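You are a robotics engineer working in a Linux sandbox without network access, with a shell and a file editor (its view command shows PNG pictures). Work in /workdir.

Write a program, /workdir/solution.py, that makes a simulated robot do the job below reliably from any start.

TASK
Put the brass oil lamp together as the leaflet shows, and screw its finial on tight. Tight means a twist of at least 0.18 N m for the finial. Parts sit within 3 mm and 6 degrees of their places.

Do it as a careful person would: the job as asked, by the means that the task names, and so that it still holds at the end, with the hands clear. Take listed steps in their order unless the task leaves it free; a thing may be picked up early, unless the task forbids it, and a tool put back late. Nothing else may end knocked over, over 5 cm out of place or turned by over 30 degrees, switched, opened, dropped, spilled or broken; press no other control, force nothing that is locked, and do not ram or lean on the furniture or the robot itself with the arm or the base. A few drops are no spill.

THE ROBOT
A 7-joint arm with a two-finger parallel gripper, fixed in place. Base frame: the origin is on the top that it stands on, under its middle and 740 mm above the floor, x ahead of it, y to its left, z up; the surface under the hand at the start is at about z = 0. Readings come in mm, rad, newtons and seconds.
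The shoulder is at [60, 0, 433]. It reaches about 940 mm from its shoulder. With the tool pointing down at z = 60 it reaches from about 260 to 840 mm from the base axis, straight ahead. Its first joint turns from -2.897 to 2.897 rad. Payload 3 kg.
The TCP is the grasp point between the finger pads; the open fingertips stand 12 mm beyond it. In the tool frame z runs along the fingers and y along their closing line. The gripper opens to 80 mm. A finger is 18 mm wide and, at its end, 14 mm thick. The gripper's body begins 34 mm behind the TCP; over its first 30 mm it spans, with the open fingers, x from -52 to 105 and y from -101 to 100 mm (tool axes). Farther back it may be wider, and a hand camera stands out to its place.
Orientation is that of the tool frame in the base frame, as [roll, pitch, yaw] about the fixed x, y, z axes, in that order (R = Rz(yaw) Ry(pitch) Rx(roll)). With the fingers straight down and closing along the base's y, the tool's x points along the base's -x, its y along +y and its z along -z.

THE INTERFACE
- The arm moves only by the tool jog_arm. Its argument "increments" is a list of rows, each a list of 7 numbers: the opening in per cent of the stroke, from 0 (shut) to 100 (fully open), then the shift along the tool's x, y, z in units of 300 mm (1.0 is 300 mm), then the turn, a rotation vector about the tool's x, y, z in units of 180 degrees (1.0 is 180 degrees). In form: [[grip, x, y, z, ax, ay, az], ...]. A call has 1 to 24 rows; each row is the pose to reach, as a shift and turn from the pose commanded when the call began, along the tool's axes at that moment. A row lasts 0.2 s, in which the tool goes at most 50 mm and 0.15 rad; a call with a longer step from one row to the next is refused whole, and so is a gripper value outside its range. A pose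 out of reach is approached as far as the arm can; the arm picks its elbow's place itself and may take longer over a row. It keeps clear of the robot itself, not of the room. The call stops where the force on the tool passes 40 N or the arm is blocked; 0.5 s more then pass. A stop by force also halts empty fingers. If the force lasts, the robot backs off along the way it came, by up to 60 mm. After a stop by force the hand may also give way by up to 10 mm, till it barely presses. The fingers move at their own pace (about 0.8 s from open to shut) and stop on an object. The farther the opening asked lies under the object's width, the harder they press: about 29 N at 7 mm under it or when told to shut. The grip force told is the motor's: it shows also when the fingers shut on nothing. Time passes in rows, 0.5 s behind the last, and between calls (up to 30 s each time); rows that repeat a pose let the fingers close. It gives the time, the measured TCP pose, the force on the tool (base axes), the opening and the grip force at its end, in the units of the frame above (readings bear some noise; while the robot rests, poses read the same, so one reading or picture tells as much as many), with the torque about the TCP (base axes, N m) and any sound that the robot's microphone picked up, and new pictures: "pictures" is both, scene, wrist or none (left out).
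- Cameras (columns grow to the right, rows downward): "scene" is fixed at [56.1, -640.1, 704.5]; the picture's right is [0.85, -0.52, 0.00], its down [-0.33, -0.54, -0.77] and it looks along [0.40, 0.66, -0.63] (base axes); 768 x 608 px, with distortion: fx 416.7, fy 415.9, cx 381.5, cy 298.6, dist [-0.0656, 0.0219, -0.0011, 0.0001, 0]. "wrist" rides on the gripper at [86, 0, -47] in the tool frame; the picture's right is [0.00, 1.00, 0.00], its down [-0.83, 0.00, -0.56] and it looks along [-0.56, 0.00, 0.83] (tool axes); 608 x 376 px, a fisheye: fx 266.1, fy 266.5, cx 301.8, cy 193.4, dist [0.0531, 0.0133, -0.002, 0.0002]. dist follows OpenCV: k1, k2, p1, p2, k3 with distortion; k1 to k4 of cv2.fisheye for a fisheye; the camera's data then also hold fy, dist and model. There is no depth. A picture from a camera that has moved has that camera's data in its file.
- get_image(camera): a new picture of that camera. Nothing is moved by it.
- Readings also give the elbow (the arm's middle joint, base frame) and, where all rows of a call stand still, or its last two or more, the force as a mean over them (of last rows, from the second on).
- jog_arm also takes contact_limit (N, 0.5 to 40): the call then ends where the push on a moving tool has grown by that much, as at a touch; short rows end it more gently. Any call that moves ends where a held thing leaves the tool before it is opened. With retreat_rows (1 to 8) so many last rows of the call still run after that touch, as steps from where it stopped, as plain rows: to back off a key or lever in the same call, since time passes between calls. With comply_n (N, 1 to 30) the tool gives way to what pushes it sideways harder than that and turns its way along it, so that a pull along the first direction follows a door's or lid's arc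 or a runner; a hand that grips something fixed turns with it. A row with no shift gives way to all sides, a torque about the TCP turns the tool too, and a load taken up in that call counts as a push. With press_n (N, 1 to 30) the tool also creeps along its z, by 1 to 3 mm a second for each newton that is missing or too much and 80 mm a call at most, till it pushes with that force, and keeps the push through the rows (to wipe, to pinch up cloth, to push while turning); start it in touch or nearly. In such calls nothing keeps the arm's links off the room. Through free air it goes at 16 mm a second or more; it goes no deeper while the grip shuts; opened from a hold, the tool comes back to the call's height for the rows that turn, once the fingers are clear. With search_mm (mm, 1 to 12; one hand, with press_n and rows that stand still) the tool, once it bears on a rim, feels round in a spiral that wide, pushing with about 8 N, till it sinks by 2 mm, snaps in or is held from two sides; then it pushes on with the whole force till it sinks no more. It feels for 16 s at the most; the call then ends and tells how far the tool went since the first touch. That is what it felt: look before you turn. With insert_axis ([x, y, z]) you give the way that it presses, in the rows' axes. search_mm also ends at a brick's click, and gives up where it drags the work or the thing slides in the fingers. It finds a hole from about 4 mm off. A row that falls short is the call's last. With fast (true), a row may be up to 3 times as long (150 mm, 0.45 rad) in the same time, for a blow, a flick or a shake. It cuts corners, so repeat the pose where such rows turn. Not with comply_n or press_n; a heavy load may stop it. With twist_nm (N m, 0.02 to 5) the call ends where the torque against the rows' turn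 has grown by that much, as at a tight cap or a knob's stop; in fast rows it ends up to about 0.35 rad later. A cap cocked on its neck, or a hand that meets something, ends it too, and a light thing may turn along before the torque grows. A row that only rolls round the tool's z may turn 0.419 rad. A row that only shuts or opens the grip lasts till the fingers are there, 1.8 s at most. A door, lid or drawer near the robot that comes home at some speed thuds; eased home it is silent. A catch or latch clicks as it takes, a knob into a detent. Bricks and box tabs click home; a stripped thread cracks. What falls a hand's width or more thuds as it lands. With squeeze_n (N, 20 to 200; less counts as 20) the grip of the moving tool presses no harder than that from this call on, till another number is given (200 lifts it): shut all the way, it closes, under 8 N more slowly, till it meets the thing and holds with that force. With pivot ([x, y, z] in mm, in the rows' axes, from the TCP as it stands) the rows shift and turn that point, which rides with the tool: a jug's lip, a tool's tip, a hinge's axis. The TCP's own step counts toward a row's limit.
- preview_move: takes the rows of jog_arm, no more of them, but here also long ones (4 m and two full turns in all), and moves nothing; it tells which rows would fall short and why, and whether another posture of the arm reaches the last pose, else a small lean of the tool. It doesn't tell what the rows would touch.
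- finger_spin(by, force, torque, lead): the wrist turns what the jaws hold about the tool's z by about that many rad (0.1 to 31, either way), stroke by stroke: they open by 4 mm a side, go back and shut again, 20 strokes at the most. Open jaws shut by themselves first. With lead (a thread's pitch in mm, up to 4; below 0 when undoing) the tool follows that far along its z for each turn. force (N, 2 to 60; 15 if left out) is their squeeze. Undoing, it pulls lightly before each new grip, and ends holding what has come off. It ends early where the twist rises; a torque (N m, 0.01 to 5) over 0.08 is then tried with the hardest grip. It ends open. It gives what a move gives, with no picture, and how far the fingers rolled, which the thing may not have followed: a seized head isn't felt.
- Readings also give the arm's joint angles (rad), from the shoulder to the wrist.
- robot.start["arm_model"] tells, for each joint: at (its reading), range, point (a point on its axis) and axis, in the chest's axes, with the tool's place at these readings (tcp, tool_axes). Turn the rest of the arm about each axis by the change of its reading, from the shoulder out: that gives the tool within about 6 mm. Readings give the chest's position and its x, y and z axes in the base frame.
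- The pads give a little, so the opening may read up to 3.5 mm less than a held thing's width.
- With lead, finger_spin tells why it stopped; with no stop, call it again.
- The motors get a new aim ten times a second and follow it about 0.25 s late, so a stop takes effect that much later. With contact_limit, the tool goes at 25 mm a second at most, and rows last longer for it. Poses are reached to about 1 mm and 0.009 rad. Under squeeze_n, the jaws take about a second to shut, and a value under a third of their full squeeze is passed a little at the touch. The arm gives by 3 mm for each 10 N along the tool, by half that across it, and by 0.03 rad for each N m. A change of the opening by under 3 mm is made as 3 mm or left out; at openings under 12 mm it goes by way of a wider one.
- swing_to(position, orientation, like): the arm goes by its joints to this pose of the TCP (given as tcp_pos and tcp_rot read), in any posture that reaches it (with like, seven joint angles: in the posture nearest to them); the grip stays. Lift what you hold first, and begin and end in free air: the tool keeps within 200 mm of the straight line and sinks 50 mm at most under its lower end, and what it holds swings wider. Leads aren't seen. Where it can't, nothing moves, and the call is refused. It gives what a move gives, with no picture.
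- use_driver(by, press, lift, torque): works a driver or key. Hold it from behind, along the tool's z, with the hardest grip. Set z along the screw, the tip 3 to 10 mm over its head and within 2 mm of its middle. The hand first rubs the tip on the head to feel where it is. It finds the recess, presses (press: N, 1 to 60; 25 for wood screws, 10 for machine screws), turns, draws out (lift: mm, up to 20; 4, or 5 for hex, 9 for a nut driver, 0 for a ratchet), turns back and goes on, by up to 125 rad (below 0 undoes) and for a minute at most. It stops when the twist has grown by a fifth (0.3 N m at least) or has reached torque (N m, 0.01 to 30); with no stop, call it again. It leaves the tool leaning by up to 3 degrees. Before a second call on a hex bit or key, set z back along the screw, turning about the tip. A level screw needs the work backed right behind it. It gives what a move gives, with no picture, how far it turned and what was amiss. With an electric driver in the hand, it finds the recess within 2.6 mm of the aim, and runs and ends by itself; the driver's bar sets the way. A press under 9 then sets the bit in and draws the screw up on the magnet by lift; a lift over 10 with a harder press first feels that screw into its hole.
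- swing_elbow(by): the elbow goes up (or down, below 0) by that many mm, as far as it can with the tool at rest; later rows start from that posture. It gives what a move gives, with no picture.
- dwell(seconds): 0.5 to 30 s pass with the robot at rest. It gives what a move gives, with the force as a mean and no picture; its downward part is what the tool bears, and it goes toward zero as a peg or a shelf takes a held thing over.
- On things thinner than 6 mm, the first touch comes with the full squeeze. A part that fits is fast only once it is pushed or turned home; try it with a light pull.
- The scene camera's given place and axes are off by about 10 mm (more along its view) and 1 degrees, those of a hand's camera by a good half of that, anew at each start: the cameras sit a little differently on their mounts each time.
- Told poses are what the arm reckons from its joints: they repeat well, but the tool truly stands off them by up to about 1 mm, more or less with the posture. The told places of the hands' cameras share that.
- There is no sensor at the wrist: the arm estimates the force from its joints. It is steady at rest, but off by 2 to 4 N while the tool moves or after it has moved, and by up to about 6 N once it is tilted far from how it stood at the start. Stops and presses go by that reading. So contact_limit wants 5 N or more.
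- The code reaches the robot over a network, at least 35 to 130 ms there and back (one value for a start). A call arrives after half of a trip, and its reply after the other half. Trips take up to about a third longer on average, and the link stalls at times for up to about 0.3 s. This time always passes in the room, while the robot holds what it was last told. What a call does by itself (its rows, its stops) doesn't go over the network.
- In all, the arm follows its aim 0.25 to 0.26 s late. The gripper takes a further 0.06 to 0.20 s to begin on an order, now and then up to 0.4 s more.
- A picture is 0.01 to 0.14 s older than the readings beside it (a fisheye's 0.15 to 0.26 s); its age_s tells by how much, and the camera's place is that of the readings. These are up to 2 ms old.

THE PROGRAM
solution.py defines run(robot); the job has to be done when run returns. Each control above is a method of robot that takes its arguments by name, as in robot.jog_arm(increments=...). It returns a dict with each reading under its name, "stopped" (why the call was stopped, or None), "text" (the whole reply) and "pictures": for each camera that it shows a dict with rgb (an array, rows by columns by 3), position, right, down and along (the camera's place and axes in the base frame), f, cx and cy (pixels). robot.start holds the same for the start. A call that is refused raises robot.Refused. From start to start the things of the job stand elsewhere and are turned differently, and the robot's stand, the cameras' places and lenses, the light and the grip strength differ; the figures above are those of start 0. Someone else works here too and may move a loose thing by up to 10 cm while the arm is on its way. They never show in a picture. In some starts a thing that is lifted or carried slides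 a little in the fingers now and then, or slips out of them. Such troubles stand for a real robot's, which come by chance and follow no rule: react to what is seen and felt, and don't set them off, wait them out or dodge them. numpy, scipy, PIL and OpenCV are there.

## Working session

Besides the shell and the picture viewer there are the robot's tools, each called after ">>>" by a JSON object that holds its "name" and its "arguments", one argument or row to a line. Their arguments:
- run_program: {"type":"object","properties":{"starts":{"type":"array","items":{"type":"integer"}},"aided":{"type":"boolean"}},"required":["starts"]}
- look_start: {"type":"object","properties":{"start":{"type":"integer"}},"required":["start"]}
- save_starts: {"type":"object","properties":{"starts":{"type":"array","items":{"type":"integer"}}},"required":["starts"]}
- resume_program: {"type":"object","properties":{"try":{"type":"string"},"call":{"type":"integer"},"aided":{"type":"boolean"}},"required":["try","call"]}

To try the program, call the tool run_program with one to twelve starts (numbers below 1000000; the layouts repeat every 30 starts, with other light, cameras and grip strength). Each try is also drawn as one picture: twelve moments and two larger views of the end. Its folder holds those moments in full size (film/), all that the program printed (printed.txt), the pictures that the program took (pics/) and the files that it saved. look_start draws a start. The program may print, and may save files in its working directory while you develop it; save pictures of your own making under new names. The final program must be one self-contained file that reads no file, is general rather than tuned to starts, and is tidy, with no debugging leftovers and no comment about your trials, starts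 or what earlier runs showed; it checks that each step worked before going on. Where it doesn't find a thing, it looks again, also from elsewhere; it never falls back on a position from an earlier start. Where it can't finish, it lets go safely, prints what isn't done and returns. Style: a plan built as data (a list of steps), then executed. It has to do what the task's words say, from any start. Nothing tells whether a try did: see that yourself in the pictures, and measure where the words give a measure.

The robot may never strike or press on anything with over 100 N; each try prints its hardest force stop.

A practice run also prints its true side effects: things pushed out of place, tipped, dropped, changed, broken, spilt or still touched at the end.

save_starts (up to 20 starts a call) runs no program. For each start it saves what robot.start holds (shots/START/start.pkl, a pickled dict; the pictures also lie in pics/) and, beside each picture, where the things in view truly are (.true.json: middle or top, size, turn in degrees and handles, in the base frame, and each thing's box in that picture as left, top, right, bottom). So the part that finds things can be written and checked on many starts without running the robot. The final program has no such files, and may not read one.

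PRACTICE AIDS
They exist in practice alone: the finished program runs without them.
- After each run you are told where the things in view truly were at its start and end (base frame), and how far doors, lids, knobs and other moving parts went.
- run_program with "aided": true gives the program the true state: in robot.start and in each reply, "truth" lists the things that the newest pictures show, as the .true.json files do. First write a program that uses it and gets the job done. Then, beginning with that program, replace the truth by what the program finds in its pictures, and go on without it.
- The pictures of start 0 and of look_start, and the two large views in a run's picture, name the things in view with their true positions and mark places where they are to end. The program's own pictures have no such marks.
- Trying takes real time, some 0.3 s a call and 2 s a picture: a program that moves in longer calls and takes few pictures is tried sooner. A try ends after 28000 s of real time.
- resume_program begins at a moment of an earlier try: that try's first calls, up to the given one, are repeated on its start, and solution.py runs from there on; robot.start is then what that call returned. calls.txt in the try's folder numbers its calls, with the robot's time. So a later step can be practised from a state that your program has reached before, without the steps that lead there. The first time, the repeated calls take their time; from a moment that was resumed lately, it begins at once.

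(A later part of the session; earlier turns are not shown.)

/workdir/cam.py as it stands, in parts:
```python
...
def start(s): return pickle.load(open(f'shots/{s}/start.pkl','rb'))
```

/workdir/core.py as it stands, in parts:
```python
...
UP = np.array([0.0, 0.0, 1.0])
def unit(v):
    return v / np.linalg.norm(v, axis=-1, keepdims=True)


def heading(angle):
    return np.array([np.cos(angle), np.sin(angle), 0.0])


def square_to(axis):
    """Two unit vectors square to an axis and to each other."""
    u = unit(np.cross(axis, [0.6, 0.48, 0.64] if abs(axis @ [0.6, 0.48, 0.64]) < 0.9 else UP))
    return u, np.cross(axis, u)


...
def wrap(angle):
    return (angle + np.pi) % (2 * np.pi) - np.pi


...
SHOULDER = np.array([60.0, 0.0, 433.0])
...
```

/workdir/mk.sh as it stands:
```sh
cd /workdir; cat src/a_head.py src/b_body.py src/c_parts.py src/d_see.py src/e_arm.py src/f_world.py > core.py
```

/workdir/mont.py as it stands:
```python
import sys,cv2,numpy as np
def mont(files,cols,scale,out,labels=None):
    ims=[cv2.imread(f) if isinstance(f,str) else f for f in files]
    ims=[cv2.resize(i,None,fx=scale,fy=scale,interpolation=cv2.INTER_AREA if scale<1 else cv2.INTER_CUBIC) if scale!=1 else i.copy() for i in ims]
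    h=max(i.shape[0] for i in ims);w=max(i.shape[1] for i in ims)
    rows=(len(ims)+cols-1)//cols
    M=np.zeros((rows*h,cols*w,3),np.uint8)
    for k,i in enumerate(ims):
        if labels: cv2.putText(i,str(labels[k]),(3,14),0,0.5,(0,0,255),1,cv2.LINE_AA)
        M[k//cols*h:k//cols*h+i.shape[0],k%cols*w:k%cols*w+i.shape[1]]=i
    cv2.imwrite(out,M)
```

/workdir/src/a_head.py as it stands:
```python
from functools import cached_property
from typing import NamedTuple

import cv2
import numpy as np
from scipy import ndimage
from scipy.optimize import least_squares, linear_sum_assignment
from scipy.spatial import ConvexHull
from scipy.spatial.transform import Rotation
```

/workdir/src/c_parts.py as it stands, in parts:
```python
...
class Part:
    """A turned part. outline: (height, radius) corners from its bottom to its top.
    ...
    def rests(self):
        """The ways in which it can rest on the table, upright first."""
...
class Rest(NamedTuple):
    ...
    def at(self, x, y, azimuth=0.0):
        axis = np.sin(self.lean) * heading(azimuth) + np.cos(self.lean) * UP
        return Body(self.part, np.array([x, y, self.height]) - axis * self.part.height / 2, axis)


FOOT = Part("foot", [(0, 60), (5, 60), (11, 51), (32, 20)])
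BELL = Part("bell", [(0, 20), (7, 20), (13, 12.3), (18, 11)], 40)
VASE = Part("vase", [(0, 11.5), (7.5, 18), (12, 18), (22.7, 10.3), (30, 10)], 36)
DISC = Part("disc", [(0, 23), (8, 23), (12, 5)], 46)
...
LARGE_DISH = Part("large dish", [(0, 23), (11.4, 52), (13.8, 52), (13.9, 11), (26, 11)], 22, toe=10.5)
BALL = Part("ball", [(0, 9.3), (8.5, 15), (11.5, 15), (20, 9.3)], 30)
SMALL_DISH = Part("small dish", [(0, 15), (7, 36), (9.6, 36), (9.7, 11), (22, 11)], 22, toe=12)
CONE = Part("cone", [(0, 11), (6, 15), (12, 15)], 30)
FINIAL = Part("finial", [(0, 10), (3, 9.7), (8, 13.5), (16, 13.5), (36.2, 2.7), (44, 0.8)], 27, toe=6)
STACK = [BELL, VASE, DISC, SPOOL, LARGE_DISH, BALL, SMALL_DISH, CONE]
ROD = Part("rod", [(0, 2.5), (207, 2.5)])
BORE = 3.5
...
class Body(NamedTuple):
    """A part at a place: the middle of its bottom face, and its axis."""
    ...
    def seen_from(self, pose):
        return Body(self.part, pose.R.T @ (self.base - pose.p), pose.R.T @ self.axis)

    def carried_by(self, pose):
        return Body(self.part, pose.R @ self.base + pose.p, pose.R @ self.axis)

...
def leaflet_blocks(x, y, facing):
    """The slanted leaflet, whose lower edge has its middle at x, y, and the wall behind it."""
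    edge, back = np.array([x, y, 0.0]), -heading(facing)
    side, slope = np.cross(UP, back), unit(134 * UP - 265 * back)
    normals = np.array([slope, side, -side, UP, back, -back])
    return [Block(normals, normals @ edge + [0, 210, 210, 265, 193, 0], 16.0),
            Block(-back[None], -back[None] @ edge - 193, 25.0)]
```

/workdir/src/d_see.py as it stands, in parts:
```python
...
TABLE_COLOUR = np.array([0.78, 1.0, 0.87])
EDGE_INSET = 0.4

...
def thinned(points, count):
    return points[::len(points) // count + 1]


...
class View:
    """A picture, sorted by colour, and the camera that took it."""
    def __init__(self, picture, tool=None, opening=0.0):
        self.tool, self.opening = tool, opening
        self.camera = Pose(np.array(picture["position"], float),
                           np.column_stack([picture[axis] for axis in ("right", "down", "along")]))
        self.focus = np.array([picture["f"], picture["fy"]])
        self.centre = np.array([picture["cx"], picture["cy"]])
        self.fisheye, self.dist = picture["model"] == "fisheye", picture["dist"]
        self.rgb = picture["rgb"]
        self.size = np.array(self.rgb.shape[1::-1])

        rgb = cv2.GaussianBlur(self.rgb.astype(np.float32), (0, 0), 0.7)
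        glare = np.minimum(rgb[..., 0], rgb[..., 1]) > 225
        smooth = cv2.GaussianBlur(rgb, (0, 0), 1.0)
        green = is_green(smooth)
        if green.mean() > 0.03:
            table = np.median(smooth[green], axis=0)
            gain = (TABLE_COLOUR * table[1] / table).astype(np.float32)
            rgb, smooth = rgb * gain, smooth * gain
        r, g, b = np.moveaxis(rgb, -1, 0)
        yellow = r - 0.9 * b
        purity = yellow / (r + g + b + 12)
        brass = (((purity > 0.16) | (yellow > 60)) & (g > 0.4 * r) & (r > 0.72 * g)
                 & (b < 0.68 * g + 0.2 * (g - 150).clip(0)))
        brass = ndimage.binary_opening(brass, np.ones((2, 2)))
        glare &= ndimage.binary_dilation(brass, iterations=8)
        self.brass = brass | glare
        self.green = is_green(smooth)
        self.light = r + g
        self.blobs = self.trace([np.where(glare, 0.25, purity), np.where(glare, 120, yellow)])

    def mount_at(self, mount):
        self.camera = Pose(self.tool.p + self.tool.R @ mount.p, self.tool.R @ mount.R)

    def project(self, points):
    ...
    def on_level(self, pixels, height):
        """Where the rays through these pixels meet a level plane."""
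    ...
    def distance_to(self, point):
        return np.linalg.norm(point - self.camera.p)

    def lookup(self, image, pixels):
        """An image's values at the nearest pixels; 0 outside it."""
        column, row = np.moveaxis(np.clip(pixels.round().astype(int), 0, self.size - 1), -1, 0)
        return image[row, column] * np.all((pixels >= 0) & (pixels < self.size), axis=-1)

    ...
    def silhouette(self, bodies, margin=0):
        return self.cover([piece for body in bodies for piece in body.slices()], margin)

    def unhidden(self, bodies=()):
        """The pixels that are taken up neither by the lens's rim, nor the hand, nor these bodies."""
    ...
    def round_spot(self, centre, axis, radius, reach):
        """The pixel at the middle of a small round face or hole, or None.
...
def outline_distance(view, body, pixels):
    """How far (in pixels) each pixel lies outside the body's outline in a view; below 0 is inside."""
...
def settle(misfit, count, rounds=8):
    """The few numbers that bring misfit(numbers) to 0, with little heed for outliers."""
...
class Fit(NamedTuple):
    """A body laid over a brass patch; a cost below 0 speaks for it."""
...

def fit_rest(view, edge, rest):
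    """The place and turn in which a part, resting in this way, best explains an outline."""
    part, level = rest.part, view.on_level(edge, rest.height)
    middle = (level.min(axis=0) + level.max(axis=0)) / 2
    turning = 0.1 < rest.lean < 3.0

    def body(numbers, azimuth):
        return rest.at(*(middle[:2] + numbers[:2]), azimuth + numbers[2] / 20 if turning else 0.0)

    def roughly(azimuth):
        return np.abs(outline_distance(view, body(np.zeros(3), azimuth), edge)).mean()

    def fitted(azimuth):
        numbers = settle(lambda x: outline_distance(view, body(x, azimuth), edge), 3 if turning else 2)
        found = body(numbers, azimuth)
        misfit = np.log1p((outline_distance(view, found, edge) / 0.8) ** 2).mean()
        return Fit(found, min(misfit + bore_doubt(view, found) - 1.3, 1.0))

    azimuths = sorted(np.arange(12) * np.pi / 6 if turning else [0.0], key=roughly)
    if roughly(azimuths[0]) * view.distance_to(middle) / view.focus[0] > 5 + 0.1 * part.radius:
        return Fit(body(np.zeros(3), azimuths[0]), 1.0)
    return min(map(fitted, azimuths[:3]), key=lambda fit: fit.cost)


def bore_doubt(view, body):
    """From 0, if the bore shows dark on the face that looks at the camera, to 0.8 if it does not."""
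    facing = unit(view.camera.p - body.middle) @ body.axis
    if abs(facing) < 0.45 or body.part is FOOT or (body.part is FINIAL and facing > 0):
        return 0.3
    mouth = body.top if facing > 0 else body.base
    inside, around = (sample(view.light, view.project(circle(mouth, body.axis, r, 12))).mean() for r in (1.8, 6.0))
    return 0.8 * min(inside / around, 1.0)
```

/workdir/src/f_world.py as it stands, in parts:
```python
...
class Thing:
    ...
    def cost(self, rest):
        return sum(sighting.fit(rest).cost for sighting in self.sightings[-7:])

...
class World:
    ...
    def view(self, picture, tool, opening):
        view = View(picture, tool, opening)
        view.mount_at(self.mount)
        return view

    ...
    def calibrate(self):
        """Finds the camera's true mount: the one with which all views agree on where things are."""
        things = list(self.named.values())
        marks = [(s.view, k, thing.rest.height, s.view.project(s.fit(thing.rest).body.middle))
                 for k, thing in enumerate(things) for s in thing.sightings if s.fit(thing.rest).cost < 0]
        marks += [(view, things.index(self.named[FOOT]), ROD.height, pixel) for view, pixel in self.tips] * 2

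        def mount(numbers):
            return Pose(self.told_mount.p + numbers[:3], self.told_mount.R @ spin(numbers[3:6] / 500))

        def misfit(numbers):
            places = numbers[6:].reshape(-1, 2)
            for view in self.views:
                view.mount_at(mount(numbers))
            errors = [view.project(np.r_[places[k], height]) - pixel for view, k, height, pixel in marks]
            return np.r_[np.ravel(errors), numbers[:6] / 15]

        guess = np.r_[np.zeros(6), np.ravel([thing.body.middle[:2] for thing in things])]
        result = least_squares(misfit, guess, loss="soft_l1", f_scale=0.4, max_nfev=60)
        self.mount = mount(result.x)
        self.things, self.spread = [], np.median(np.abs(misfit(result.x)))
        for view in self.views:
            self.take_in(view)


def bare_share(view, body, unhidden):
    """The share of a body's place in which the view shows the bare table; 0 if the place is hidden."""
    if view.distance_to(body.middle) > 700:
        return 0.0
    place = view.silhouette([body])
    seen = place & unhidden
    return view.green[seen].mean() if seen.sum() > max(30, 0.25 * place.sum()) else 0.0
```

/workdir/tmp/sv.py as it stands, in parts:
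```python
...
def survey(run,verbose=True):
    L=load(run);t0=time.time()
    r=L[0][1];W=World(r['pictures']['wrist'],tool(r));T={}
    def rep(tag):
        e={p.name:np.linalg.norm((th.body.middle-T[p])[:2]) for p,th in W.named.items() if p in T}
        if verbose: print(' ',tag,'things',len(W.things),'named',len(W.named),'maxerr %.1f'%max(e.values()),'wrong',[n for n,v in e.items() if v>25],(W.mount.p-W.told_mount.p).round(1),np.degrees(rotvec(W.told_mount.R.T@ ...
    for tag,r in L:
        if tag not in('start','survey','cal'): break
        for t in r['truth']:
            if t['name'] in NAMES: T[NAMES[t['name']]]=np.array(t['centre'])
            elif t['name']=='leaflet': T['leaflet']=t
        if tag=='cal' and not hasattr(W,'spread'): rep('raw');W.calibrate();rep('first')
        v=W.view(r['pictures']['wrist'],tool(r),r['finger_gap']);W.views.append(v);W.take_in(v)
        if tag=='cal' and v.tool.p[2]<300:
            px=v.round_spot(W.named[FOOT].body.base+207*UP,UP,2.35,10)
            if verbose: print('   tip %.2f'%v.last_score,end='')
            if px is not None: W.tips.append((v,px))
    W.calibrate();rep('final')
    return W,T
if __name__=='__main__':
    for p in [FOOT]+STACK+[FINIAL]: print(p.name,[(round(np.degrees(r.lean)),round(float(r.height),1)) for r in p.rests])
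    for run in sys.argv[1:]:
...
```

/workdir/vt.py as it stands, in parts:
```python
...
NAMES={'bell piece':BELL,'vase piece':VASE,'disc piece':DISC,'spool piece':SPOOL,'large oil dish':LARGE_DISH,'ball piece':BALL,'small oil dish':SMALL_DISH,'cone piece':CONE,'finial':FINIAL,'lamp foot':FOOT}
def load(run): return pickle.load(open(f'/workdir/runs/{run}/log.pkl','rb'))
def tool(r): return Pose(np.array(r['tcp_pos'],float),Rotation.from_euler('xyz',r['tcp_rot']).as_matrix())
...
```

View /workdir/tmp/m.png

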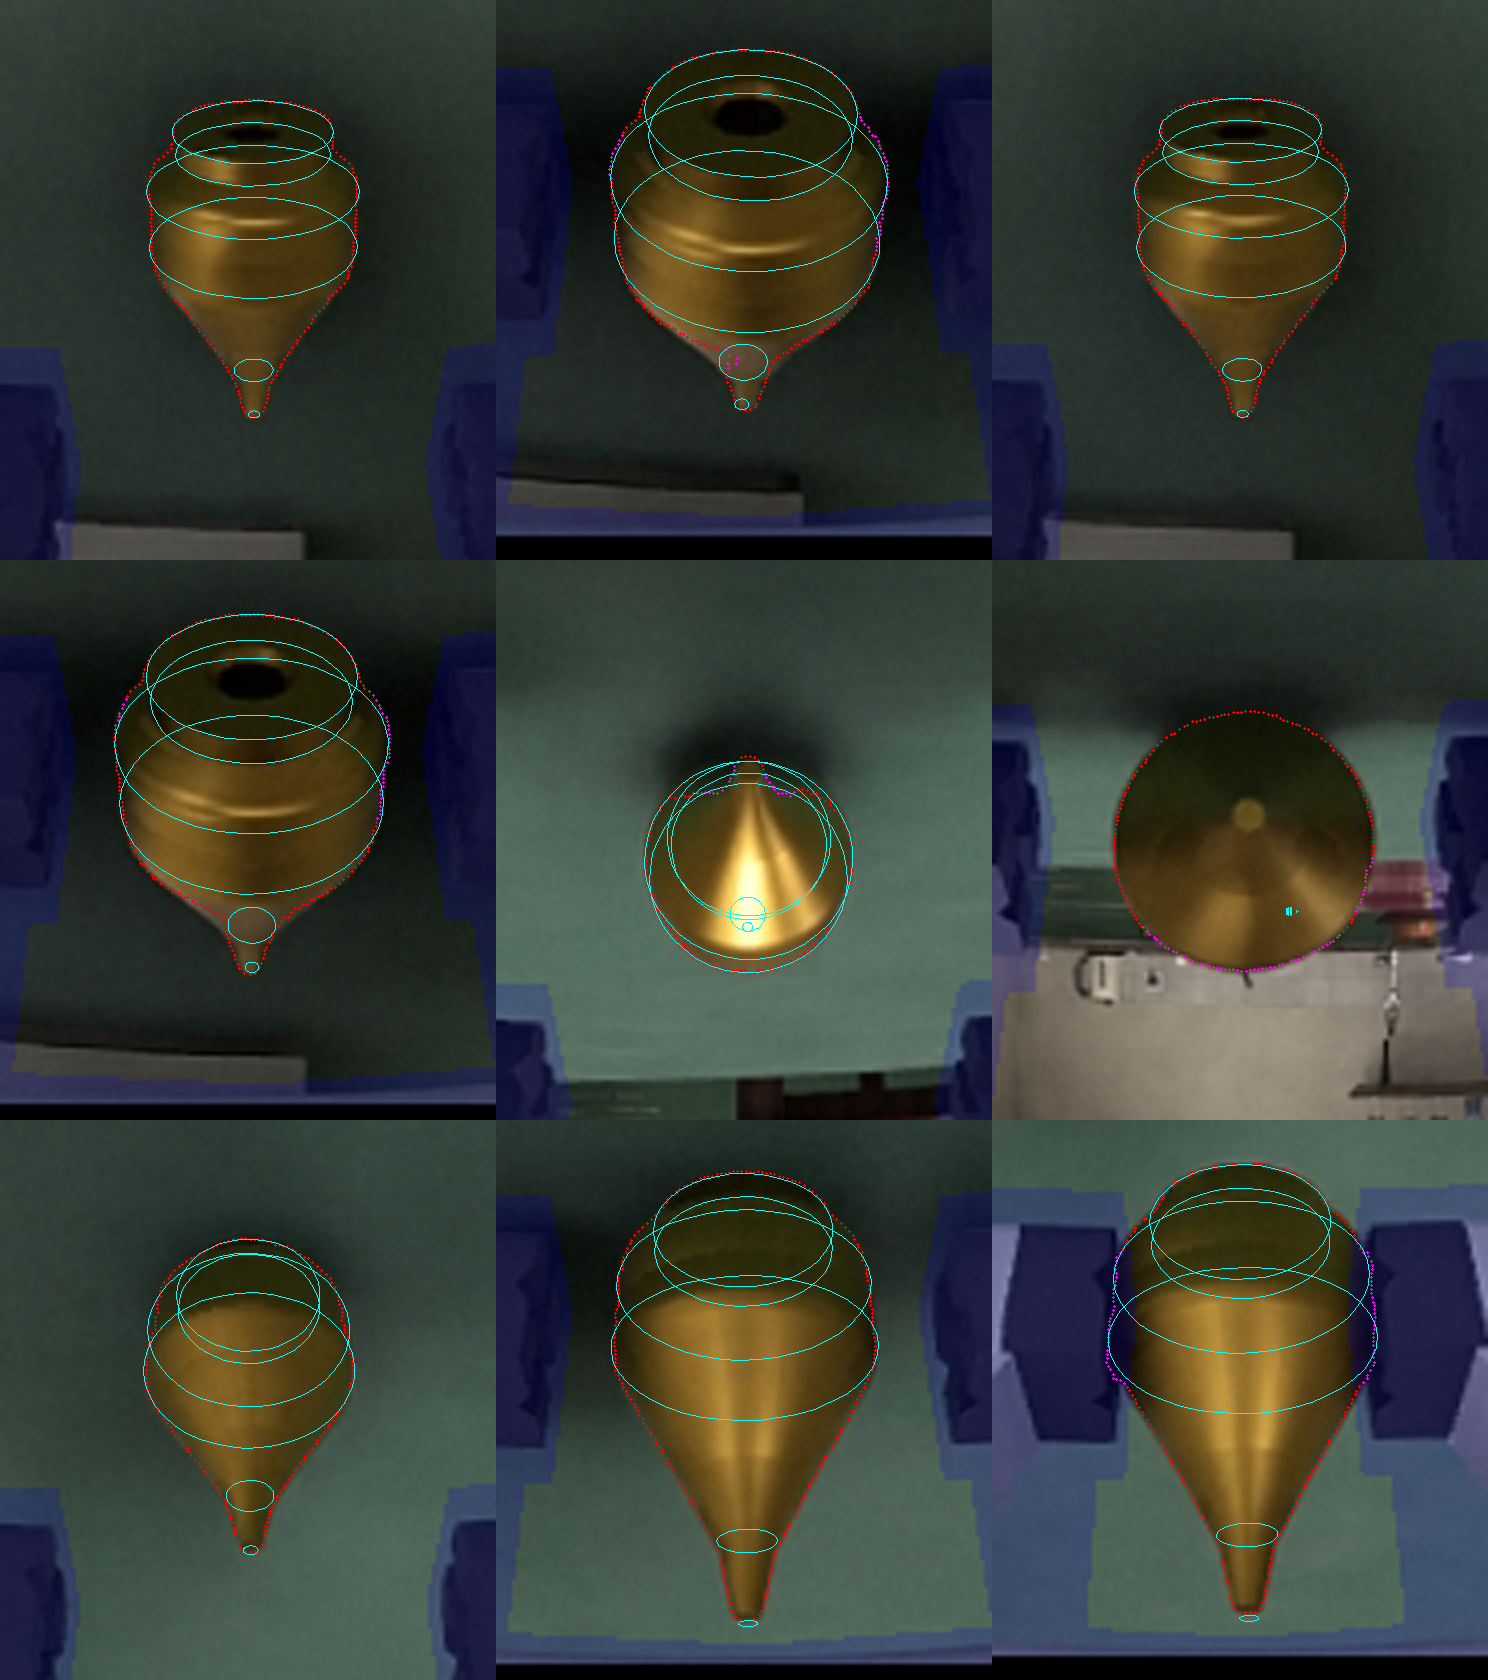

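```bash
cd /workdir && sed -i 's/^EDGE_INSET = 0.4/EDGE_INSET = 0.2/' src/d_see.py && sh mk.sh && cat > tmp/prof6.py <<'E'
import sys;sys.path[:0]=['/workdir','/workdir/tmp']
from vt import *
M=pickle.load(open('/workdir/tmp/mount13.pkl','rb'))
L=load('012_start13')+load('013_start13')+load('014_start13')
obs=[]
for i in (83,84,85,103,104,105,119,120,121,122,123,91,92):
    t,r=L[i];v=View(r['pictures']['wrist'],tool(r),r['finger_gap']);v.mount_at(M)
    f=[t for t in r['truth'] if t['name']=='finial'][0];c=np.array(f['centre']);u=v.project(c)
    b=min(v.blobs,key=lambda b:np.linalg.norm(b.edge.mean(0)-u));E=thinned(b.edge[b.on_table],150)
    rest=FINIAL.rests[0 if f['tilt']<30 else 1]
    if i==123: rest=rest._replace(height=c[2])
    fit=fit_rest(v,E,rest)
    if fit.cost<-0.3: obs.append((v,E,fit.body))
x0=np.array([10,3.5,10,7,16,36,2.7,1.3])
def res(x):
    FINIAL.outline=np.array([(0,x[0]),(x[1],x[2]),(x[3],13.5),(x[4],13.5),(x[5],x[6]),(44,x[7])])
    return np.concatenate([outline_distance(v,Body(FINIAL,b.base+x[8+5*k:11+5*k],unit(b.axis+x[11+5*k:13+5*k]@np.array(square_to(b.axis))/30)),E) for k,(v,E,b) in enumerate(obs)]+[x[8:]*0.5])
r=least_squares(res,np.r_[x0,np.zeros(5*len(obs))],loss='soft_l1',f_scale=0.4,diff_step=None,x_scale=1,max_nfev=15)
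print(len(obs),r.x[:8].round(2),np.median(np.abs(r.fun)));print(r.x[8:].reshape(-1,5).round(1))
# other parts from the wide data
O=pickle.load(open('/workdir/tmp/obs.pkl','rb'))
TPL={FOOT:[(0,60),([5],60),([11],[51]),(32,[20])],BELL:[(0,20),([7],20),([13],[12.3]),(18,[11])],VASE:[(0,[11.5]),([7.5],18),([12],18),([22.7],[10.3]),(30,[10])],DISC:[(0,23),([8],23),([10.5],[14]),(12,5)],
LARGE_DISH:[(0,[23]),([11.4],52),([13.8],52),(14.9,11),(26,11)],SMALL_DISH:[(0,[15]),([7],36),([9.6],36),(11,11),(22,11)],CONE:[(0,[11]),([6],15),(12,15)],BALL:[(0,[9.3]),([8.5],15),([11.5],15),(20,[9.3])]}
for p,t in TPL.items():
    slots=[(i,j) for i,v in enumerate(t) for j in (0,1) if isinstance(v[j],list)]
    p.outline=np.array([[v[0] if isinstance(v,list) else v for v in vv] for vv in t],float)
    S=[(v,E,m) for run,n,v,E,m,az,c,_ in O if n==p.name and c<0]
    x=np.array([p.outline[s] for s in slots]);x0=x.copy();D=np.zeros((len(S),3))
    for it in range(6):
        H=np.eye(len(x))*2;g=2*(x-x0)
        for k,(v,E,m) in enumerate(S):
            def f(x,d):
                for s,val in zip(slots,x): p.outline[s]=val
                return np.r_[outline_distance(v,p.rests[0].at(m[0]+d[0],m[1]+d[1]),E)-d[2],(d[2]-0.2)*3]
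            r=f(x,D[k]);Jx=np.column_stack([(f(x+.05*e,D[k])-r)/.05 for e in np.eye(len(x))]);Jd=np.column_stack([(f(x,D[k]+.05*e)-r)/.05 for e in np.eye(3)])
            w=1/(1+(r/0.5)**2);w[-1]=1;A=np.linalg.inv(Jd.T*w@Jd);D[k]-=A@(Jd.T*w)@r
            P=np.diag(w)-(Jd.T*w).T@A@(Jd.T*w);H+=Jx.T@P@Jx;g+=Jx.T@P@r
        x=x-np.linalg.solve(H,g)
    f(x,D[0]);print(p.name,p.outline.round(1).tolist(),'bias',D[:,2].mean().round(2))
E
OMP_NUM_THREADS=1 timeout 550 python tmp/prof6.py
```

```text
13 [10.19  2.09  9.74  6.56 17.44 37.21  2.71  1.32] 0.19882684651143734
[[  1.   -0.8  -7.7   0.5  -0.3]
 [  0.8  -0.7  -2.8   0.3  -0.2]
 [  0.8  -0.5  -0.9  -0.2   1.2]
 [  1.   -0.7  -7.4   0.6  -0.4]
 [  1.   -0.8  -3.3   0.4  -0.3]
 [  0.7  -0.6  -0.9  -0.5   0.7]
 [  3.1   3.7 -11.1   0.3  -1.2]
 [  1.8   2.2  -3.8   0.1  -0.5]
 [  1.2   1.4  -1.9   0.1  -0.6]
 [  1.1   1.2  -1.2  -0.1   0.7]
 [  1.5   2.1  -2.2  -0.2  -0.2]
 [  0.5   0.2  -8.1   3.3  -2.4]
 [  0.4   0.3  -5.1   2.8  -1.9]]
foot [[0.0, 60.0], [5.0, 60.0], [11.3, 51.2], [32.0, 20.0]] bias 0.23
bell [[0.0, 20.0], [5.3, 20.0], [13.1, 12.5], [18.0, 10.5]] bias 0.13
vase [[0.0, 12.2], [7.8, 18.0], [11.0, 18.0], [23.2, 11.5], [30.0, 10.2]] bias 0.02
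disc [[0.0, 23.0], [6.4, 23.0], [10.5, 14.0], [12.0, 5.0]] bias 0.26
large dish [[0.0, 23.0], [11.3, 52.0], [15.6, 52.0], [14.9, 11.0], [26.0, 11.0]] bias 0.36
small dish [[0.0, 15.0], [7.4, 36.0], [10.5, 36.0], [11.0, 11.0], [22.0, 11.0]] bias 0.35
cone [[0.0, 10.8], [6.2, 15.0], [12.0, 15.0]] bias 0.22
ball [[0.0, 9.8], [8.2, 15.0], [10.6, 15.0], [20.0, 10.0]] bias 0.02
```

```bash
cd /workdir && python - <<'E'
s=open('src/c_parts.py').read()
a=s.index('FOOT = Part');b=s.index('STACK = [')
s=s[:a]+'''FOOT = Part("foot", [(0, 60), (5, 60), (11.3, 51.2), (32, 20)])
BELL = Part("bell", [(0, 20), (6, 20), (13, 12.3), (18, 10.5)], 40)
VASE = Part("vase", [(0, 12), (8, 18), (11.5, 18), (23, 11), (30, 10)], 36)
DISC = Part("disc", [(0, 23), (6.5, 23), (10.5, 14), (12, 5)], 46)
SPOOL = Part("spool", [(0, 12), (2.5, 12), (5, 8), (19, 8), (21.5, 12), (24, 12)], 24)
LARGE_DISH = Part("large dish", [(0, 23), (11.3, 52), (15, 52), (15, 11), (26, 11)], 22, toe=10.5)
BALL = Part("ball", [(0, 9.8), (8.5, 15), (11.5, 15), (20, 9.8)], 30)
SMALL_DISH = Part("small dish", [(0, 15), (7.4, 36), (10.5, 36), (10.5, 11), (22, 11)], 22, toe=12)
CONE = Part("cone", [(0, 11), (6, 15), (12, 15)], 30)
FINIAL = Part("finial", [(0, 10), (3, 10), (7, 13.5), (16.5, 13.5), (37, 2.7), (44, 1.3)], 27, toe=6)
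'''+s[b:]
open('src/c_parts.py','w').write(s)

s=open('src/d_see.py').read()
a=s.index('def fit_rest');b=s.index('def bore_doubt')
s=s[:a]+'''def fit_rest(view, edge, rest):
    """The place and turn in which a part, resting in this way, best explains an outline."""
    turning = 0.1 < rest.lean < 3.0

    def middle_of(pixels):
        return view.on_level((pixels.min(axis=0) + pixels.max(axis=0)) / 2, rest.height)[:2]

    def guess(azimuth):
        seen = middle_of(edge)
        place = 2 * seen - middle_of(view.project(rest.at(*seen, azimuth).points()))
        return np.abs(outline_distance(view, rest.at(*place, azimuth), edge)).mean(), *place, azimuth

    def fitted(start):
        def body(numbers):
            return rest.at(*(start[:2] + numbers[:2]), start[2] + numbers[2] / 20 if turning else 0.0)

        found = body(settle(lambda numbers: outline_distance(view, body(numbers), edge), 3 if turning else 2))
        misfit = np.log1p((outline_distance(view, found, edge) / 0.8) ** 2).mean()
        return Fit(found, min(misfit + bore_doubt(view, found) - 1.3, 1.0))

    guesses = np.array(sorted(map(guess, np.arange(12) * np.pi / 6 if turning else [0.0])))
    rough = rest.at(*guesses[0, 1:])
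    if guesses[0, 0] > 1.5 + 2.5 * view.focus[0] / view.distance_to(rough.middle):
        return Fit(rough, 1.0)
    return min(map(fitted, guesses[:3, 1:]), key=lambda fit: fit.cost)


'''+s[b:]
s=s.replace('''        self.light = r + g
''','''        self.light = r + g
        self.paper = ~self.green & (smooth.min(axis=2) > 1.15 * np.median(g[green] if green.any() else g))
''')
open('src/d_see.py','w').write(s)

s=open('src/f_world.py').read()
s=s.replace('''

def bare_share''','''
    def find_leaflet(self, bearing):
        """Finds the leaflet by its paper against the table; tells whether it is there."""
        inside = [(a, t) for a in np.linspace(-198, 198, 9) for t in (12, 60, 150)]
        inside += [(a, t) for a in (-198, 198) for t in (30, 90, 120)]
        outside = [(a, -12) for a in np.linspace(-198, 198, 17)]
        outside += [(a, t) for a in (-222, 222) for t in range(0, 121, 20)]
        across, along = np.array(inside + outside).T
        signs = np.r_[np.ones(len(inside)), -np.ones(len(outside))]
        behind, height = np.where(along > 0, 0.451, 1.0) * along, 0.892 * along.clip(0)
        maps = [cv2.GaussianBlur((v.paper * 1.0 - v.green) * v.unhidden(), (0, 0), 4) for v in self.views]

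        def scores(places):
            x, y, facing = places.T[..., None]
            c, s = np.cos(facing), np.sin(facing)
            points = np.stack([x - behind * c - across * s, y - behind * s + across * c, height + 0 * x], axis=-1)
            return np.mean([v.lookup(m, v.project(points)) for v, m in zip(self.views, maps)], axis=0) @ signs

        places = np.array([(*(SHOULDER + r * heading(b))[:2], b + np.pi + turn) for r in range(340, 800, 25)
                           for b in bearing + np.arange(-1.3, 1.3, 0.06) for turn in np.arange(-1.2, 1.21, 0.12)])
        steps = np.stack(np.meshgrid(*[np.linspace(-1, 1, 5)] * 3), axis=-1).reshape(-1, 3) * [24, 24, 0.12]
        for scale in (1, 0.5, 0.25, 0.12, 0):
            leaders = places[np.argsort(-scores(places))[:8]]
            places = (leaders[:, None] + scale * steps).reshape(-1, 3)
        self.leaflet, self.leaflet_score = leaders[0], scores(leaders)[0] / len(signs)
        self.walls = leaflet_blocks(*leaders[0])
        return self.leaflet_score > 0.2


def bare_share''')
s=s.replace('''        result = least_squares(misfit, guess, loss="soft_l1", f_scale=0.4, max_nfev=60)
''','''        for scale in (3.0, 0.4):
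            result = least_squares(misfit, guess, loss="soft_l1", f_scale=scale, max_nfev=40)
            guess = result.x
''')
open('src/f_world.py','w').write(s)
s=open('tmp/sv.py').read()
s=s.replace("W.calibrate();rep('first')","W.calibrate();rep('first');leaf()")
s=s.replace("W.calibrate();rep('final')","W.calibrate();rep('final');leaf();margins()")
s=s.replace("    for tag,r in L:\n","""    def leaf():
        if not verbose: return
        W.find_leaflet(np.arctan2(*(np.mean([t.body.base for t in W.things],0)-SHOULDER)[1::-1]));t=T['leaflet'];f=np.radians(t['yaw']-90);e=np.array(t['centre'])+96.5*heading(f);d=np.r_[W.leaflet[:2]-e[:2],0]
        print('   leaflet %.2f front %.0f side %.0f turn %.1f'%(W.leaflet_score,d@heading(f),d@heading(f+np.pi/2),np.degrees(wrap(W.leaflet[2]-f))),'t %.1f'%(time.time()-t0))
    def margins():
        if not verbose: return
        out=[]
        for p,th in W.named.items():
            n=len(th.sightings[-7:]);c=sorted((min(th.cost(r) for r in rs)/n,q.name) for q,rs in W.rests.items() if q is not p)[0];own=th.cost(th.rest)/n
            if c[0]-own<0.3 or own>-0.4: out.append('%s n%d %.2f vs %s %.2f'%(p.name,n,own,c[1],c[0]))
        print('   margins',out,'missing',[p.name for p in W.rests if p not in W.named])
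    for tag,r in L:
""",1).replace("    for p in [FOOT]+STACK+[FINIAL]: print","    if 0: print").replace("if verbose: print('   tip %.2f'%v.last_score,end='')","pass").replace("rep('raw');","")
open('tmp/sv.py','w').write(s)
E
sh mk.sh; export OMP_NUM_THREADS=1; timeout 550 python tmp/sv.py 019_start{0,1,2,3,4} > tmp/o1 & OMP_NUM_THREADS=1 timeout 550 python tmp/sv.py 019_start{5,6,7,8,9} 012_start13 > tmp/o2; wait; cat tmp/o1 tmp/o2
```

```text
019_start0
  first things 10 named 10 maxerr 5.1 wrong [] [ 5.4 -3.1  5.9] [-0.01 -0.21  0.45] spread 0.16 t 8.9
   leaflet 0.59 front 0 side 4 turn 0.3 t 10.2
  final things 10 named 10 maxerr 4.4 wrong [] [ 1.9 -3.5  5. ] [ 0.41 -0.23  0.53] spread 0.21 t 24.4
   leaflet 0.49 front 1 side 3 turn 0.6 t 27.0
   margins ['ball n7 -0.81 vs finial -0.76', 'spool n7 -0.73 vs finial -0.52'] missing []
019_start1
  first things 10 named 10 maxerr 4.8 wrong [] [-3.5 -2.5  7.8] [-0.33  0.24 -1.11] spread 0.14 t 12.6
   leaflet 0.59 front -1 side -3 turn 0.2 t 13.7
  final things 10 named 10 maxerr 3.2 wrong [] [-4.3 -4.5  7. ] [-0.4   0.26 -0.96] spread 0.23 t 31.9
   leaflet 0.51 front -0 side 1 turn 0.3 t 34.0
   margins ['spool n7 -0.75 vs finial -0.53', 'ball n7 -0.78 vs finial -0.88', 'cone n6 -0.72 vs finial -0.50'] missing []
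019_start2
  first things 8 named 8 maxerr 3.5 wrong [] [-4.9  3.8  1.9] [ 0.13 -0.04  0.26] spread 0.12 t 6.6
   leaflet 0.61 front -0 side -0 turn 1.0 t 7.7
  final things 10 named 10 maxerr 3.4 wrong [] [-2.7  1.5  4.2] [-0.04 -0.04  0.54] spread 0.16 t 17.9
   leaflet 0.61 front 0 side 1 turn 0.2 t 19.9
   margins ['spool n7 -0.69 vs finial -0.45', 'ball n7 -0.59 vs finial -0.75', 'cone n2 -0.69 vs finial -0.48'] missing []
019_start3
  first things 9 named 9 maxerr 1.8 wrong [] [-1.8 -6.5  1.2] [ 0.    0.   -0.15] spread 0.11 t 11.1
   leaflet 0.61 front 1 side 2 turn 0.9 t 12.3
  final things 10 named 10 maxerr 3.2 wrong [] [-1.2 -8.2  1.7] [-0.12  0.14 -0.07] spread 0.14 t 29.5
   leaflet 0.48 front 1 side 2 turn 0.8 t 31.7
   margins ['ball n7 -0.72 vs finial -0.86', 'cone n7 -0.78 vs finial -0.51', 'spool n7 -0.66 vs finial -0.54'] missing []
019_start4
  first things 10 named 10 maxerr 3.3 wrong [] [ 6.4 -2.3 -5.7] [-0.03  0.64  0.11] spread 0.14 t 10.6
   leaflet 0.58 front 2 side -2 turn 0.3 t 11.6
  final things 10 named 10 maxerr 2.7 wrong [] [ 6.8 -2.9 -6.5] [-0.13  0.62  0.14] spread 0.16 t 28.9
   leaflet 0.51 front 2 side -5 turn -0.7 t 30.9
   margins ['spool n7 -0.74 vs finial -0.53', 'ball n7 -0.71 vs finial -0.84'] missing []
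019_start5
  first things 10 named 9 maxerr 5.3 wrong [] [ 2.5  2.5 -1.6] [ 0.24 -0.41  0.02] spread 0.11 t 10.5
   leaflet 0.40 front -1 side 1 turn -0.2 t 11.6
  final things 10 named 10 maxerr 1.8 wrong [] [ 4.3  0.6 -0.7] [ 0.01 -0.47  0.23] spread 0.14 t 28.6
   leaflet 0.43 front 1 side 1 turn -0.2 t 31.0
   margins ['cone n4 -0.47 vs finial -0.45', 'bell n7 -0.37 vs vase 0.04', 'large dish n7 -0.28 vs foot 0.83', 'disc n7 -0.38 vs bell 0.93', 'ball n6 -0.34 vs finial -0.58', 'spool n5 -0.58 vs finial -0.53'] missing []
019_start6
  first things 9 named 9 maxerr 1.0 wrong [] [-3.1  4.7 -4.1] [ 0.11 -0.32 -0.6 ] spread 0.11 t 9.8
   leaflet 0.71 front 1 side 2 turn 0.6 t 10.8
  final things 10 named 10 maxerr 2.7 wrong [] [-4.8  3.9 -4.2] [ 0.37 -0.22 -0.59] spread 0.14 t 26.8
   leaflet 0.65 front 1 side -1 turn -0.0 t 28.9
   margins ['ball n7 -0.77 vs finial -0.80', 'spool n7 -0.83 vs finial -0.65'] missing []
019_start7
  first things 10 named 10 maxerr 18.1 wrong [] [ 1.7 -0.2 -3.6] [-0.31  0.66  0.26] spread 0.11 t 9.2
   leaflet 0.64 front -0 side 3 turn -0.4 t 10.2
  final things 10 named 10 maxerr 3.9 wrong [] [ 3.   1.4 -2.6] [-0.47  0.74  0.02] spread 0.16 t 22.9
   leaflet 0.64 front -0 side -1 turn -0.7 t 25.1
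   margins ['ball n7 -0.77 vs finial -0.55'] missing []
019_start8
  first things 10 named 10 maxerr 6.6 wrong [] [-4.8  5.9  3.7] [-0.67 -0.3  -0.46] spread 0.08 t 9.7
   leaflet 0.64 front -0 side 1 turn 0.6 t 10.7
  final things 10 named 10 maxerr 2.1 wrong [] [-4.2  4.8  5.6] [-0.63 -0.23 -0.4 ] spread 0.17 t 25.0
   leaflet 0.61 front 1 side 0 turn -0.3 t 27.5
   margins ['ball n7 -0.66 vs finial -0.63'] missing []
019_start9
  first things 10 named 10 maxerr 1.5 wrong [] [ 0.1  3.3 -1.2] [ 0.27 -0.2   0.66] spread 0.10 t 9.1
   leaflet 0.65 front 1 side -3 turn -0.4 t 10.2
  final things 10 named 10 maxerr 2.0 wrong [] [-0.7  2.3 -1.3] [ 0.41 -0.1   0.64] spread 0.14 t 25.2
   leaflet 0.54 front 1 side 0 turn -0.4 t 27.3
   margins ['ball n7 -0.74 vs finial -0.76'] missing []
012_start13
  first things 10 named 10 maxerr 12.3 wrong [] [ 9.3  0.1 -2.1] [-0.42  0.41  0.14] spread 0.08 t 8.0
   leaflet 0.64 front 5 side 6 turn -0.4 t 8.9
  final things 10 named 10 maxerr 3.1 wrong [] [  6.5  -1.3 -11.2] [-0.49  0.52  0.17] spread 0.13 t 21.8
   leaflet 0.53 front 2 side 2 turn 0.4 t 23.7
   margins ['ball n3 -0.73 vs finial -0.61'] missing []
```

```bash
cd /workdir && python - <<'E'
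s=open('src/d_see.py').read()
s=s.replace("bore_doubt(view, found) - 1.3, 1.0))","bore_doubt(view, found) - 1.5, 1.0))").replace("        return 0.3\n","        return 0.5\n")
s+='''

def edge_near(view, body, unhidden, within):
    """The points between brass and table that lie within some pixels of a body's outline."""
    edge = np.vstack([np.zeros((0, 2))] + [blob.edge[blob.on_table] for blob in view.blobs])
    edge = edge[view.lookup(unhidden & view.silhouette([body], within + 1), edge)]
    return thinned(edge[np.abs(outline_distance(view, body, edge)) < within], 90)


def fit_held(view, body, inset, afloat):
    """Where a body in the fingers is now, and by how many pixels its outline looks inset.

    Unless it is afloat it still rests on the table, which tells its height and so the inset.
    """
    unhidden, bore = view.unhidden(), None
    if body.part is not FINIAL and unit(view.camera.p - body.top) @ body.axis > 0.6:
        bore = view.round_spot(body.top, body.axis, BORE - 0.1, 8)
    slack = np.array([3, 3, 3, 1, 1, 0.01] if afloat else [3, 3, 0.01, 0.01, 0.01, 3])
    tilts = np.array(square_to(body.axis)) / 40

    def moved(numbers):
        axis = unit(body.axis + numbers[3:5] @ tilts)
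        return Body(body.part, body.middle + numbers[:3] - axis * body.part.height / 2, axis)

    def misfit(change):
        found = moved(numbers + slack * change)
        errors = outline_distance(view, found, edge) + inset + (numbers + slack * change)[5]
        aside = [] if bore is None else np.tile(view.project(found.top) - bore, 16)
        return np.r_[errors, aside, np.tile(numbers / slack + change, 2)]

    numbers = np.zeros(6)
    for within in (20, 6, 3):
        edge = edge_near(view, moved(numbers), unhidden, within)
        numbers = numbers + slack * settle(misfit, 6)
    view.dbg = (len(edge), bore is not None, np.abs(misfit(np.zeros(6))[:len(edge)]).mean() if len(edge) else 0)
    return moved(numbers), inset + numbers[5]
'''
open('src/d_see.py','w').write(s)
E
sh mk.sh; cat > tmp/held.py <<'E'
import sys;sys.path[:0]=['/workdir','/workdir/tmp']
from vt import *
import time
np.set_printoptions(suppress=True,linewidth=200)
M=pickle.load(open('/workdir/tmp/mount13.pkl','rb'))
L=load('012_start13')[:83]+load('014_start13')[16:24]
P={p.name:p for p in NAMES.values()};ims=[]
for i,(t,r) in enumerate(L):
    k,_,n=t.partition(' ')
    if k not in('pre','at','shut','lift','sight','near','in'): continue
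    p=P[n];v=View(r['pictures']['wrist'],tool(r),r['finger_gap']);v.mount_at(M)
    T={NAMES[t['name']]:np.array(t['centre']) for t in r['truth'] if t['name'] in NAMES};c=T[p]
    if k=='pre': b=p.rests[0].at(c[0]+1,c[1]-1);inset=0
    else: b=held.carried_by(v.tool) if k not in('at','shut') else b
    t0=time.time();b,inset=fit_held(v,b,inset,k not in('pre','at','shut'));held=b.seen_from(v.tool)
    s=''
    if k=='sight':
        px=v.round_spot(T[FOOT]*[1,1,0]+207*UP,UP,2.35,6);s='tip %.2f'%v.last_score+('' if px is None else str((v.on_level(px,207)-T[FOOT])[:2].round(2)))
    print('%-16s'%t,'err',(b.middle-c).round(1),'base in tool',held.base.round(2),'lean %.1f'%np.degrees(np.arccos(min(1,b.axis[2]))),'inset %.2f'%inset,'n %d bore %d res %.2f'%v.dbg,s)
E
OMP_NUM_THREADS=1 python tmp/held.py
```

```text
pre bell         err [-0.1 -0.1 -0. ] base in tool [-10.06  -0.01  53.33] lean 0.0 inset -0.18 n 69 bore 1 res 0.11 
at bell          err [ 0.2 -0.  -0. ] base in tool [-9.13 -0.11 12.74] lean 0.0 inset -0.43 n 87 bore 1 res 0.32 
shut bell        err [ 0.4 -0.2 -0. ] base in tool [-9.15  0.03 12.73] lean 0.0 inset -0.55 n 84 bore 1 res 0.27 
lift bell        err [ 0.4  0.5 -0.7] base in tool [-9.9   0.02 13.29] lean 2.7 inset -0.55 n 63 bore 1 res 0.20 
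sight bell       err [-0.1 -0.1 -0.7] base in tool [-9.86  0.01 13.51] lean 2.3 inset -0.55 n 68 bore 1 res 0.20 tip 0.52[ 0.24 -0.22]
near bell        err [ 0.1  0.5 -1. ] base in tool [-9.77  0.   13.46] lean 2.1 inset -0.55 n 49 bore 1 res 0.13 
in bell          err [-1.7 -1.3  4.6] base in tool [-4.  -0.1 10.8] lean 1.9 inset -0.55 n 63 bore 0 res 0.41 
pre vase         err [ 0.  -0.3 -0. ] base in tool [-10.04  -0.01  53.48] lean 0.0 inset 0.25 n 63 bore 1 res 0.07 
at vase          err [-0.1 -0.  -0. ] base in tool [-9.96  0.46 13.2 ] lean 0.0 inset 0.05 n 80 bore 1 res 0.35 
shut vase        err [ 0.2  0.1 -0. ] base in tool [-9.91  0.11 13.12] lean 0.0 inset 0.08 n 80 bore 1 res 0.39 
lift vase        err [-0.1  0.5 -0.7] base in tool [-10.45  -0.03  13.19] lean 1.5 inset 0.08 n 81 bore 1 res 0.25 
sight vase       err [0.1 0.2 0.1] base in tool [-9.72 -0.02 12.92] lean 1.3 inset 0.08 n 60 bore 1 res 0.29 tip 0.51[ 0.44 -0.29]
near vase        err [ 0.1 -0.5  0.7] base in tool [-9.16 -0.04 12.62] lean 1.2 inset 0.08 n 82 bore 1 res 0.22 
in vase          err [-3.4 -2.7  9.1] base in tool [-0.17 -0.26  8.7 ] lean 1.1 inset 0.08 n 62 bore 0 res 0.45 
pre disc         err [0.4 0.1 0. ] base in tool [-10.18  -0.29  53.03] lean 0.0 inset -0.42 n 80 bore 1 res 0.12 
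at disc          err [ 0.7  0.2 -0. ] base in tool [-10.78   0.29  13.02] lean 0.0 inset -0.78 n 75 bore 1 res 0.31 
shut disc        err [ 0.8 -0.1 -0. ] base in tool [-10.9    0.07  12.92] lean 0.0 inset -0.94 n 74 bore 1 res 0.33 
lift disc        err [ 0.8  0.5 -1.9] base in tool [-12.     0.06  13.61] lean 3.9 inset -0.94 n 75 bore 1 res 0.15 
sight disc       err [-0.2  0.3 -1.3] base in tool [-11.82  -0.03  13.8 ] lean 3.1 inset -0.94 n 79 bore 1 res 0.18 tip 0.56[ 0.14 -0.31]
near disc        err [ 0.4 -0.7 -0.8] base in tool [-11.55  -0.02  13.7 ] lean 2.8 inset -0.94 n 67 bore 1 res 0.20 
in disc          err [-0.4  0.  -0.6] base in tool [-10.67   0.05  13.31] lean 2.9 inset -0.94 n 49 bore 0 res 0.35 
pre spool        err [-0.5  0.3  0. ] base in tool [-9.78  0.03 52.5 ] lean 0.0 inset -0.54 n 62 bore 1 res 0.21 
at spool         err [-0.4  0.6 -0. ] base in tool [-10.66   0.51  13.39] lean 0.0 inset -0.14 n 53 bore 1 res 0.36 
shut spool       err [-0.1 -0.1 -0. ] base in tool [-10.76  -0.08  13.31] lean 0.0 inset -0.23 n 86 bore 1 res 0.36 
lift spool       err [-0.2 -0.  -0.9] base in tool [-11.54   0.08  13.88] lean 0.4 inset -0.23 n 49 bore 1 res 0.23 
sight spool      err [ 0.4  0.6 -1.6] base in tool [-11.67  -0.06  14.13] lean 0.3 inset -0.23 n 83 bore 1 res 0.28 tip 0.51[ 0.15 -0.28]
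near spool       err [-0.3  0.4 -1.8] base in tool [-11.62  -0.17  14.17] lean 0.3 inset -0.23 n 49 bore 1 res 0.10 
in spool         err [ 0.4 -0.  -0.4] base in tool [-10.86  -0.2   13.74] lean 0.5 inset -0.23 n 26 bore 0 res 0.58 
pre large dish   err [-0.2  0.7 -0. ] base in tool [-14.28   0.35  59.2 ] lean 0.0 inset 0.70 n 85 bore 1 res 0.17 
at large dish    err [-0.4  0.8 -0. ] base in tool [-14.11   0.08  18.08] lean 0.0 inset 1.45 n 87 bore 1 res 0.14 
shut large dish  err [-0.4  0.8  0. ] base in tool [-14.09   0.11  18.1 ] lean 0.0 inset 1.44 n 75 bore 1 res 0.15 
lift large dish  err [-0.4  1.   0.1] base in tool [-14.19   0.1   18.3 ] lean 0.3 inset 1.44 n 75 bore 1 res 0.11 
sight large dish err [-0.5 -0.1  0.2] base in tool [-14.21  -0.03  18.34] lean 0.6 inset 1.44 n 89 bore 1 res 0.19 tip 0.02
near large dish  err [-0.7 -0.2 -0.1] base in tool [-14.22  -0.03  18.31] lean 0.1 inset 1.44 n 89 bore 1 res 0.18 
in large dish    err [ 1.6 -3.2  4.7] base in tool [-11.59  -0.89  13.39] lean 13.5 inset 1.44 n 80 bore 1 res 0.47 
pre ball         err [ 0.2  0.2 -0. ] base in tool [ 22.8  -51.23  81.86] lean 0.0 inset 0.41 n 72 bore 1 res 0.30 
pre ball         err [ 0.3  0.3 -0. ] base in tool [-10.    -0.07  54.1 ] lean 0.0 inset 0.43 n 78 bore 1 res 0.10 
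at ball          err [ 0.1  0.2 -0. ] base in tool [-10.18  -0.73  13.03] lean 0.0 inset 0.32 n 66 bore 1 res 0.28 
shut ball        err [-0.5 -0.5 -0. ] base in tool [-10.21   0.15  13.  ] lean 0.0 inset 0.09 n 63 bore 1 res 0.26 
lift ball        err [-0.3  0.8 -1.6] base in tool [-11.43   0.08  13.44] lean 1.8 inset 0.09 n 66 bore 1 res 0.12 
sight ball       err [-0.3  0.  -0.8] base in tool [-10.7    0.09  13.02] lean 1.7 inset 0.09 n 74 bore 1 res 0.17 tip 0.52[ 0.05 -0.24]
near ball        err [-8.6 -7.4 30.5] base in tool [19.74 -0.48 -1.09] lean 11.2 inset 0.09 n 65 bore 1 res 0.96 
in ball          err [-14.6 -11.1  30.1] base in tool [24.83  0.73  3.9 ] lean 11.2 inset 0.09 n 0 bore 1 res 0.00 
pre small dish   err [-0.1 -0.  -0. ] base in tool [-13.81   0.14  58.88] lean 0.0 inset 0.19 n 78 bore 1 res 0.13 
at small dish    err [ 0.1 -0.7  0. ] base in tool [-14.39  -0.77  21.83] lean 0.0 inset 0.38 n 89 bore 1 res 0.17 
shut small dish  err [-0.6 -0.4  0. ] base in tool [-14.4    0.    21.83] lean 0.0 inset 0.43 n 80 bore 1 res 0.15 
lift small dish  err [-0.3 -0.6 -0.1] base in tool [-14.34   0.02  21.9 ] lean 0.3 inset 0.43 n 77 bore 1 res 0.16 
sight small dish err [-0.  -0.1 -0.1] base in tool [-14.61  -0.1   22.2 ] lean 0.5 inset 0.43 n 70 bore 1 res 0.22 tip 0.10
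near small dish  err [-0.9  0.  -0.3] base in tool [-14.5   -0.12  22.16] lean 0.5 inset 0.43 n 73 bore 1 res 0.31 
in small dish    err [-6.5 -5.6 11.9] base in tool [-1.12 -0.34 17.78] lean 5.3 inset 0.43 n 72 bore 1 res 0.78 
pre cone         err [ 0.2  0.9 -0. ] base in tool [-35.54   0.7   44.11] lean 0.0 inset 0.19 n 75 bore 1 res 0.17 
at cone          err [ 0.3  0.9 -0. ] base in tool [-8.85  0.52 13.24] lean 0.0 inset 0.55 n 67 bore 1 res 0.27 
shut cone        err [-0.2  1.  -0. ] base in tool [-8.6   0.03 13.48] lean 0.0 inset 0.62 n 64 bore 1 res 0.22 
lift cone        err [ 0.4  0.5 -0. ] base in tool [-8.79  0.09 13.44] lean 1.0 inset 0.62 n 66 bore 1 res 0.17 
sight cone       err [-0.3  0.5 -0.3] base in tool [-8.78  0.01 13.64] lean 0.5 inset 0.62 n 66 bore 1 res 0.14 tip 0.57[ 0.2  -0.16]
near cone        err [-2.4 -0.5 10.2] base in tool [ 0.24 -0.08  7.82] lean 0.4 inset 0.62 n 63 bore 1 res 1.03 
in cone          err [-12.8  -5.3  48.5] base in tool [ 34.67  -0.64 -13.24] lean 13.1 inset 0.62 n 79 bore 1 res 0.11 
pre finial       err [ 0.6  0.3 -0. ] base in tool [-0.16 -0.15 58.3 ] lean 0.0 inset 0.59 n 88 bore 0 res 0.33 
at finial        err [ 0.2  0.  -0. ] base in tool [-0.65 -0.23 18.2 ] lean 0.0 inset 0.47 n 83 bore 0 res 0.34 
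shut finial      err [-0.1  0.2 -0. ] base in tool [-0.57  0.1  18.2 ] lean 0.0 inset 0.37 n 86 bore 0 res 0.28 
lift finial      err [-0.6 -0.4 -0.5] base in tool [-0.91  0.08 18.21] lean 0.8 inset 0.37 n 87 bore 0 res 0.24 
sight finial     err [-0.5  0.1  0.6] base in tool [-0.2  -0.14 17.57] lean 1.2 inset 0.37 n 76 bore 0 res 0.16 tip 0.21[-0.02  0.28]
near finial      err [-1.4 -0.7  0.9] base in tool [-0.1  -0.04 17.56] lean 1.1 inset 0.37 n 69 bore 0 res 0.26 
```

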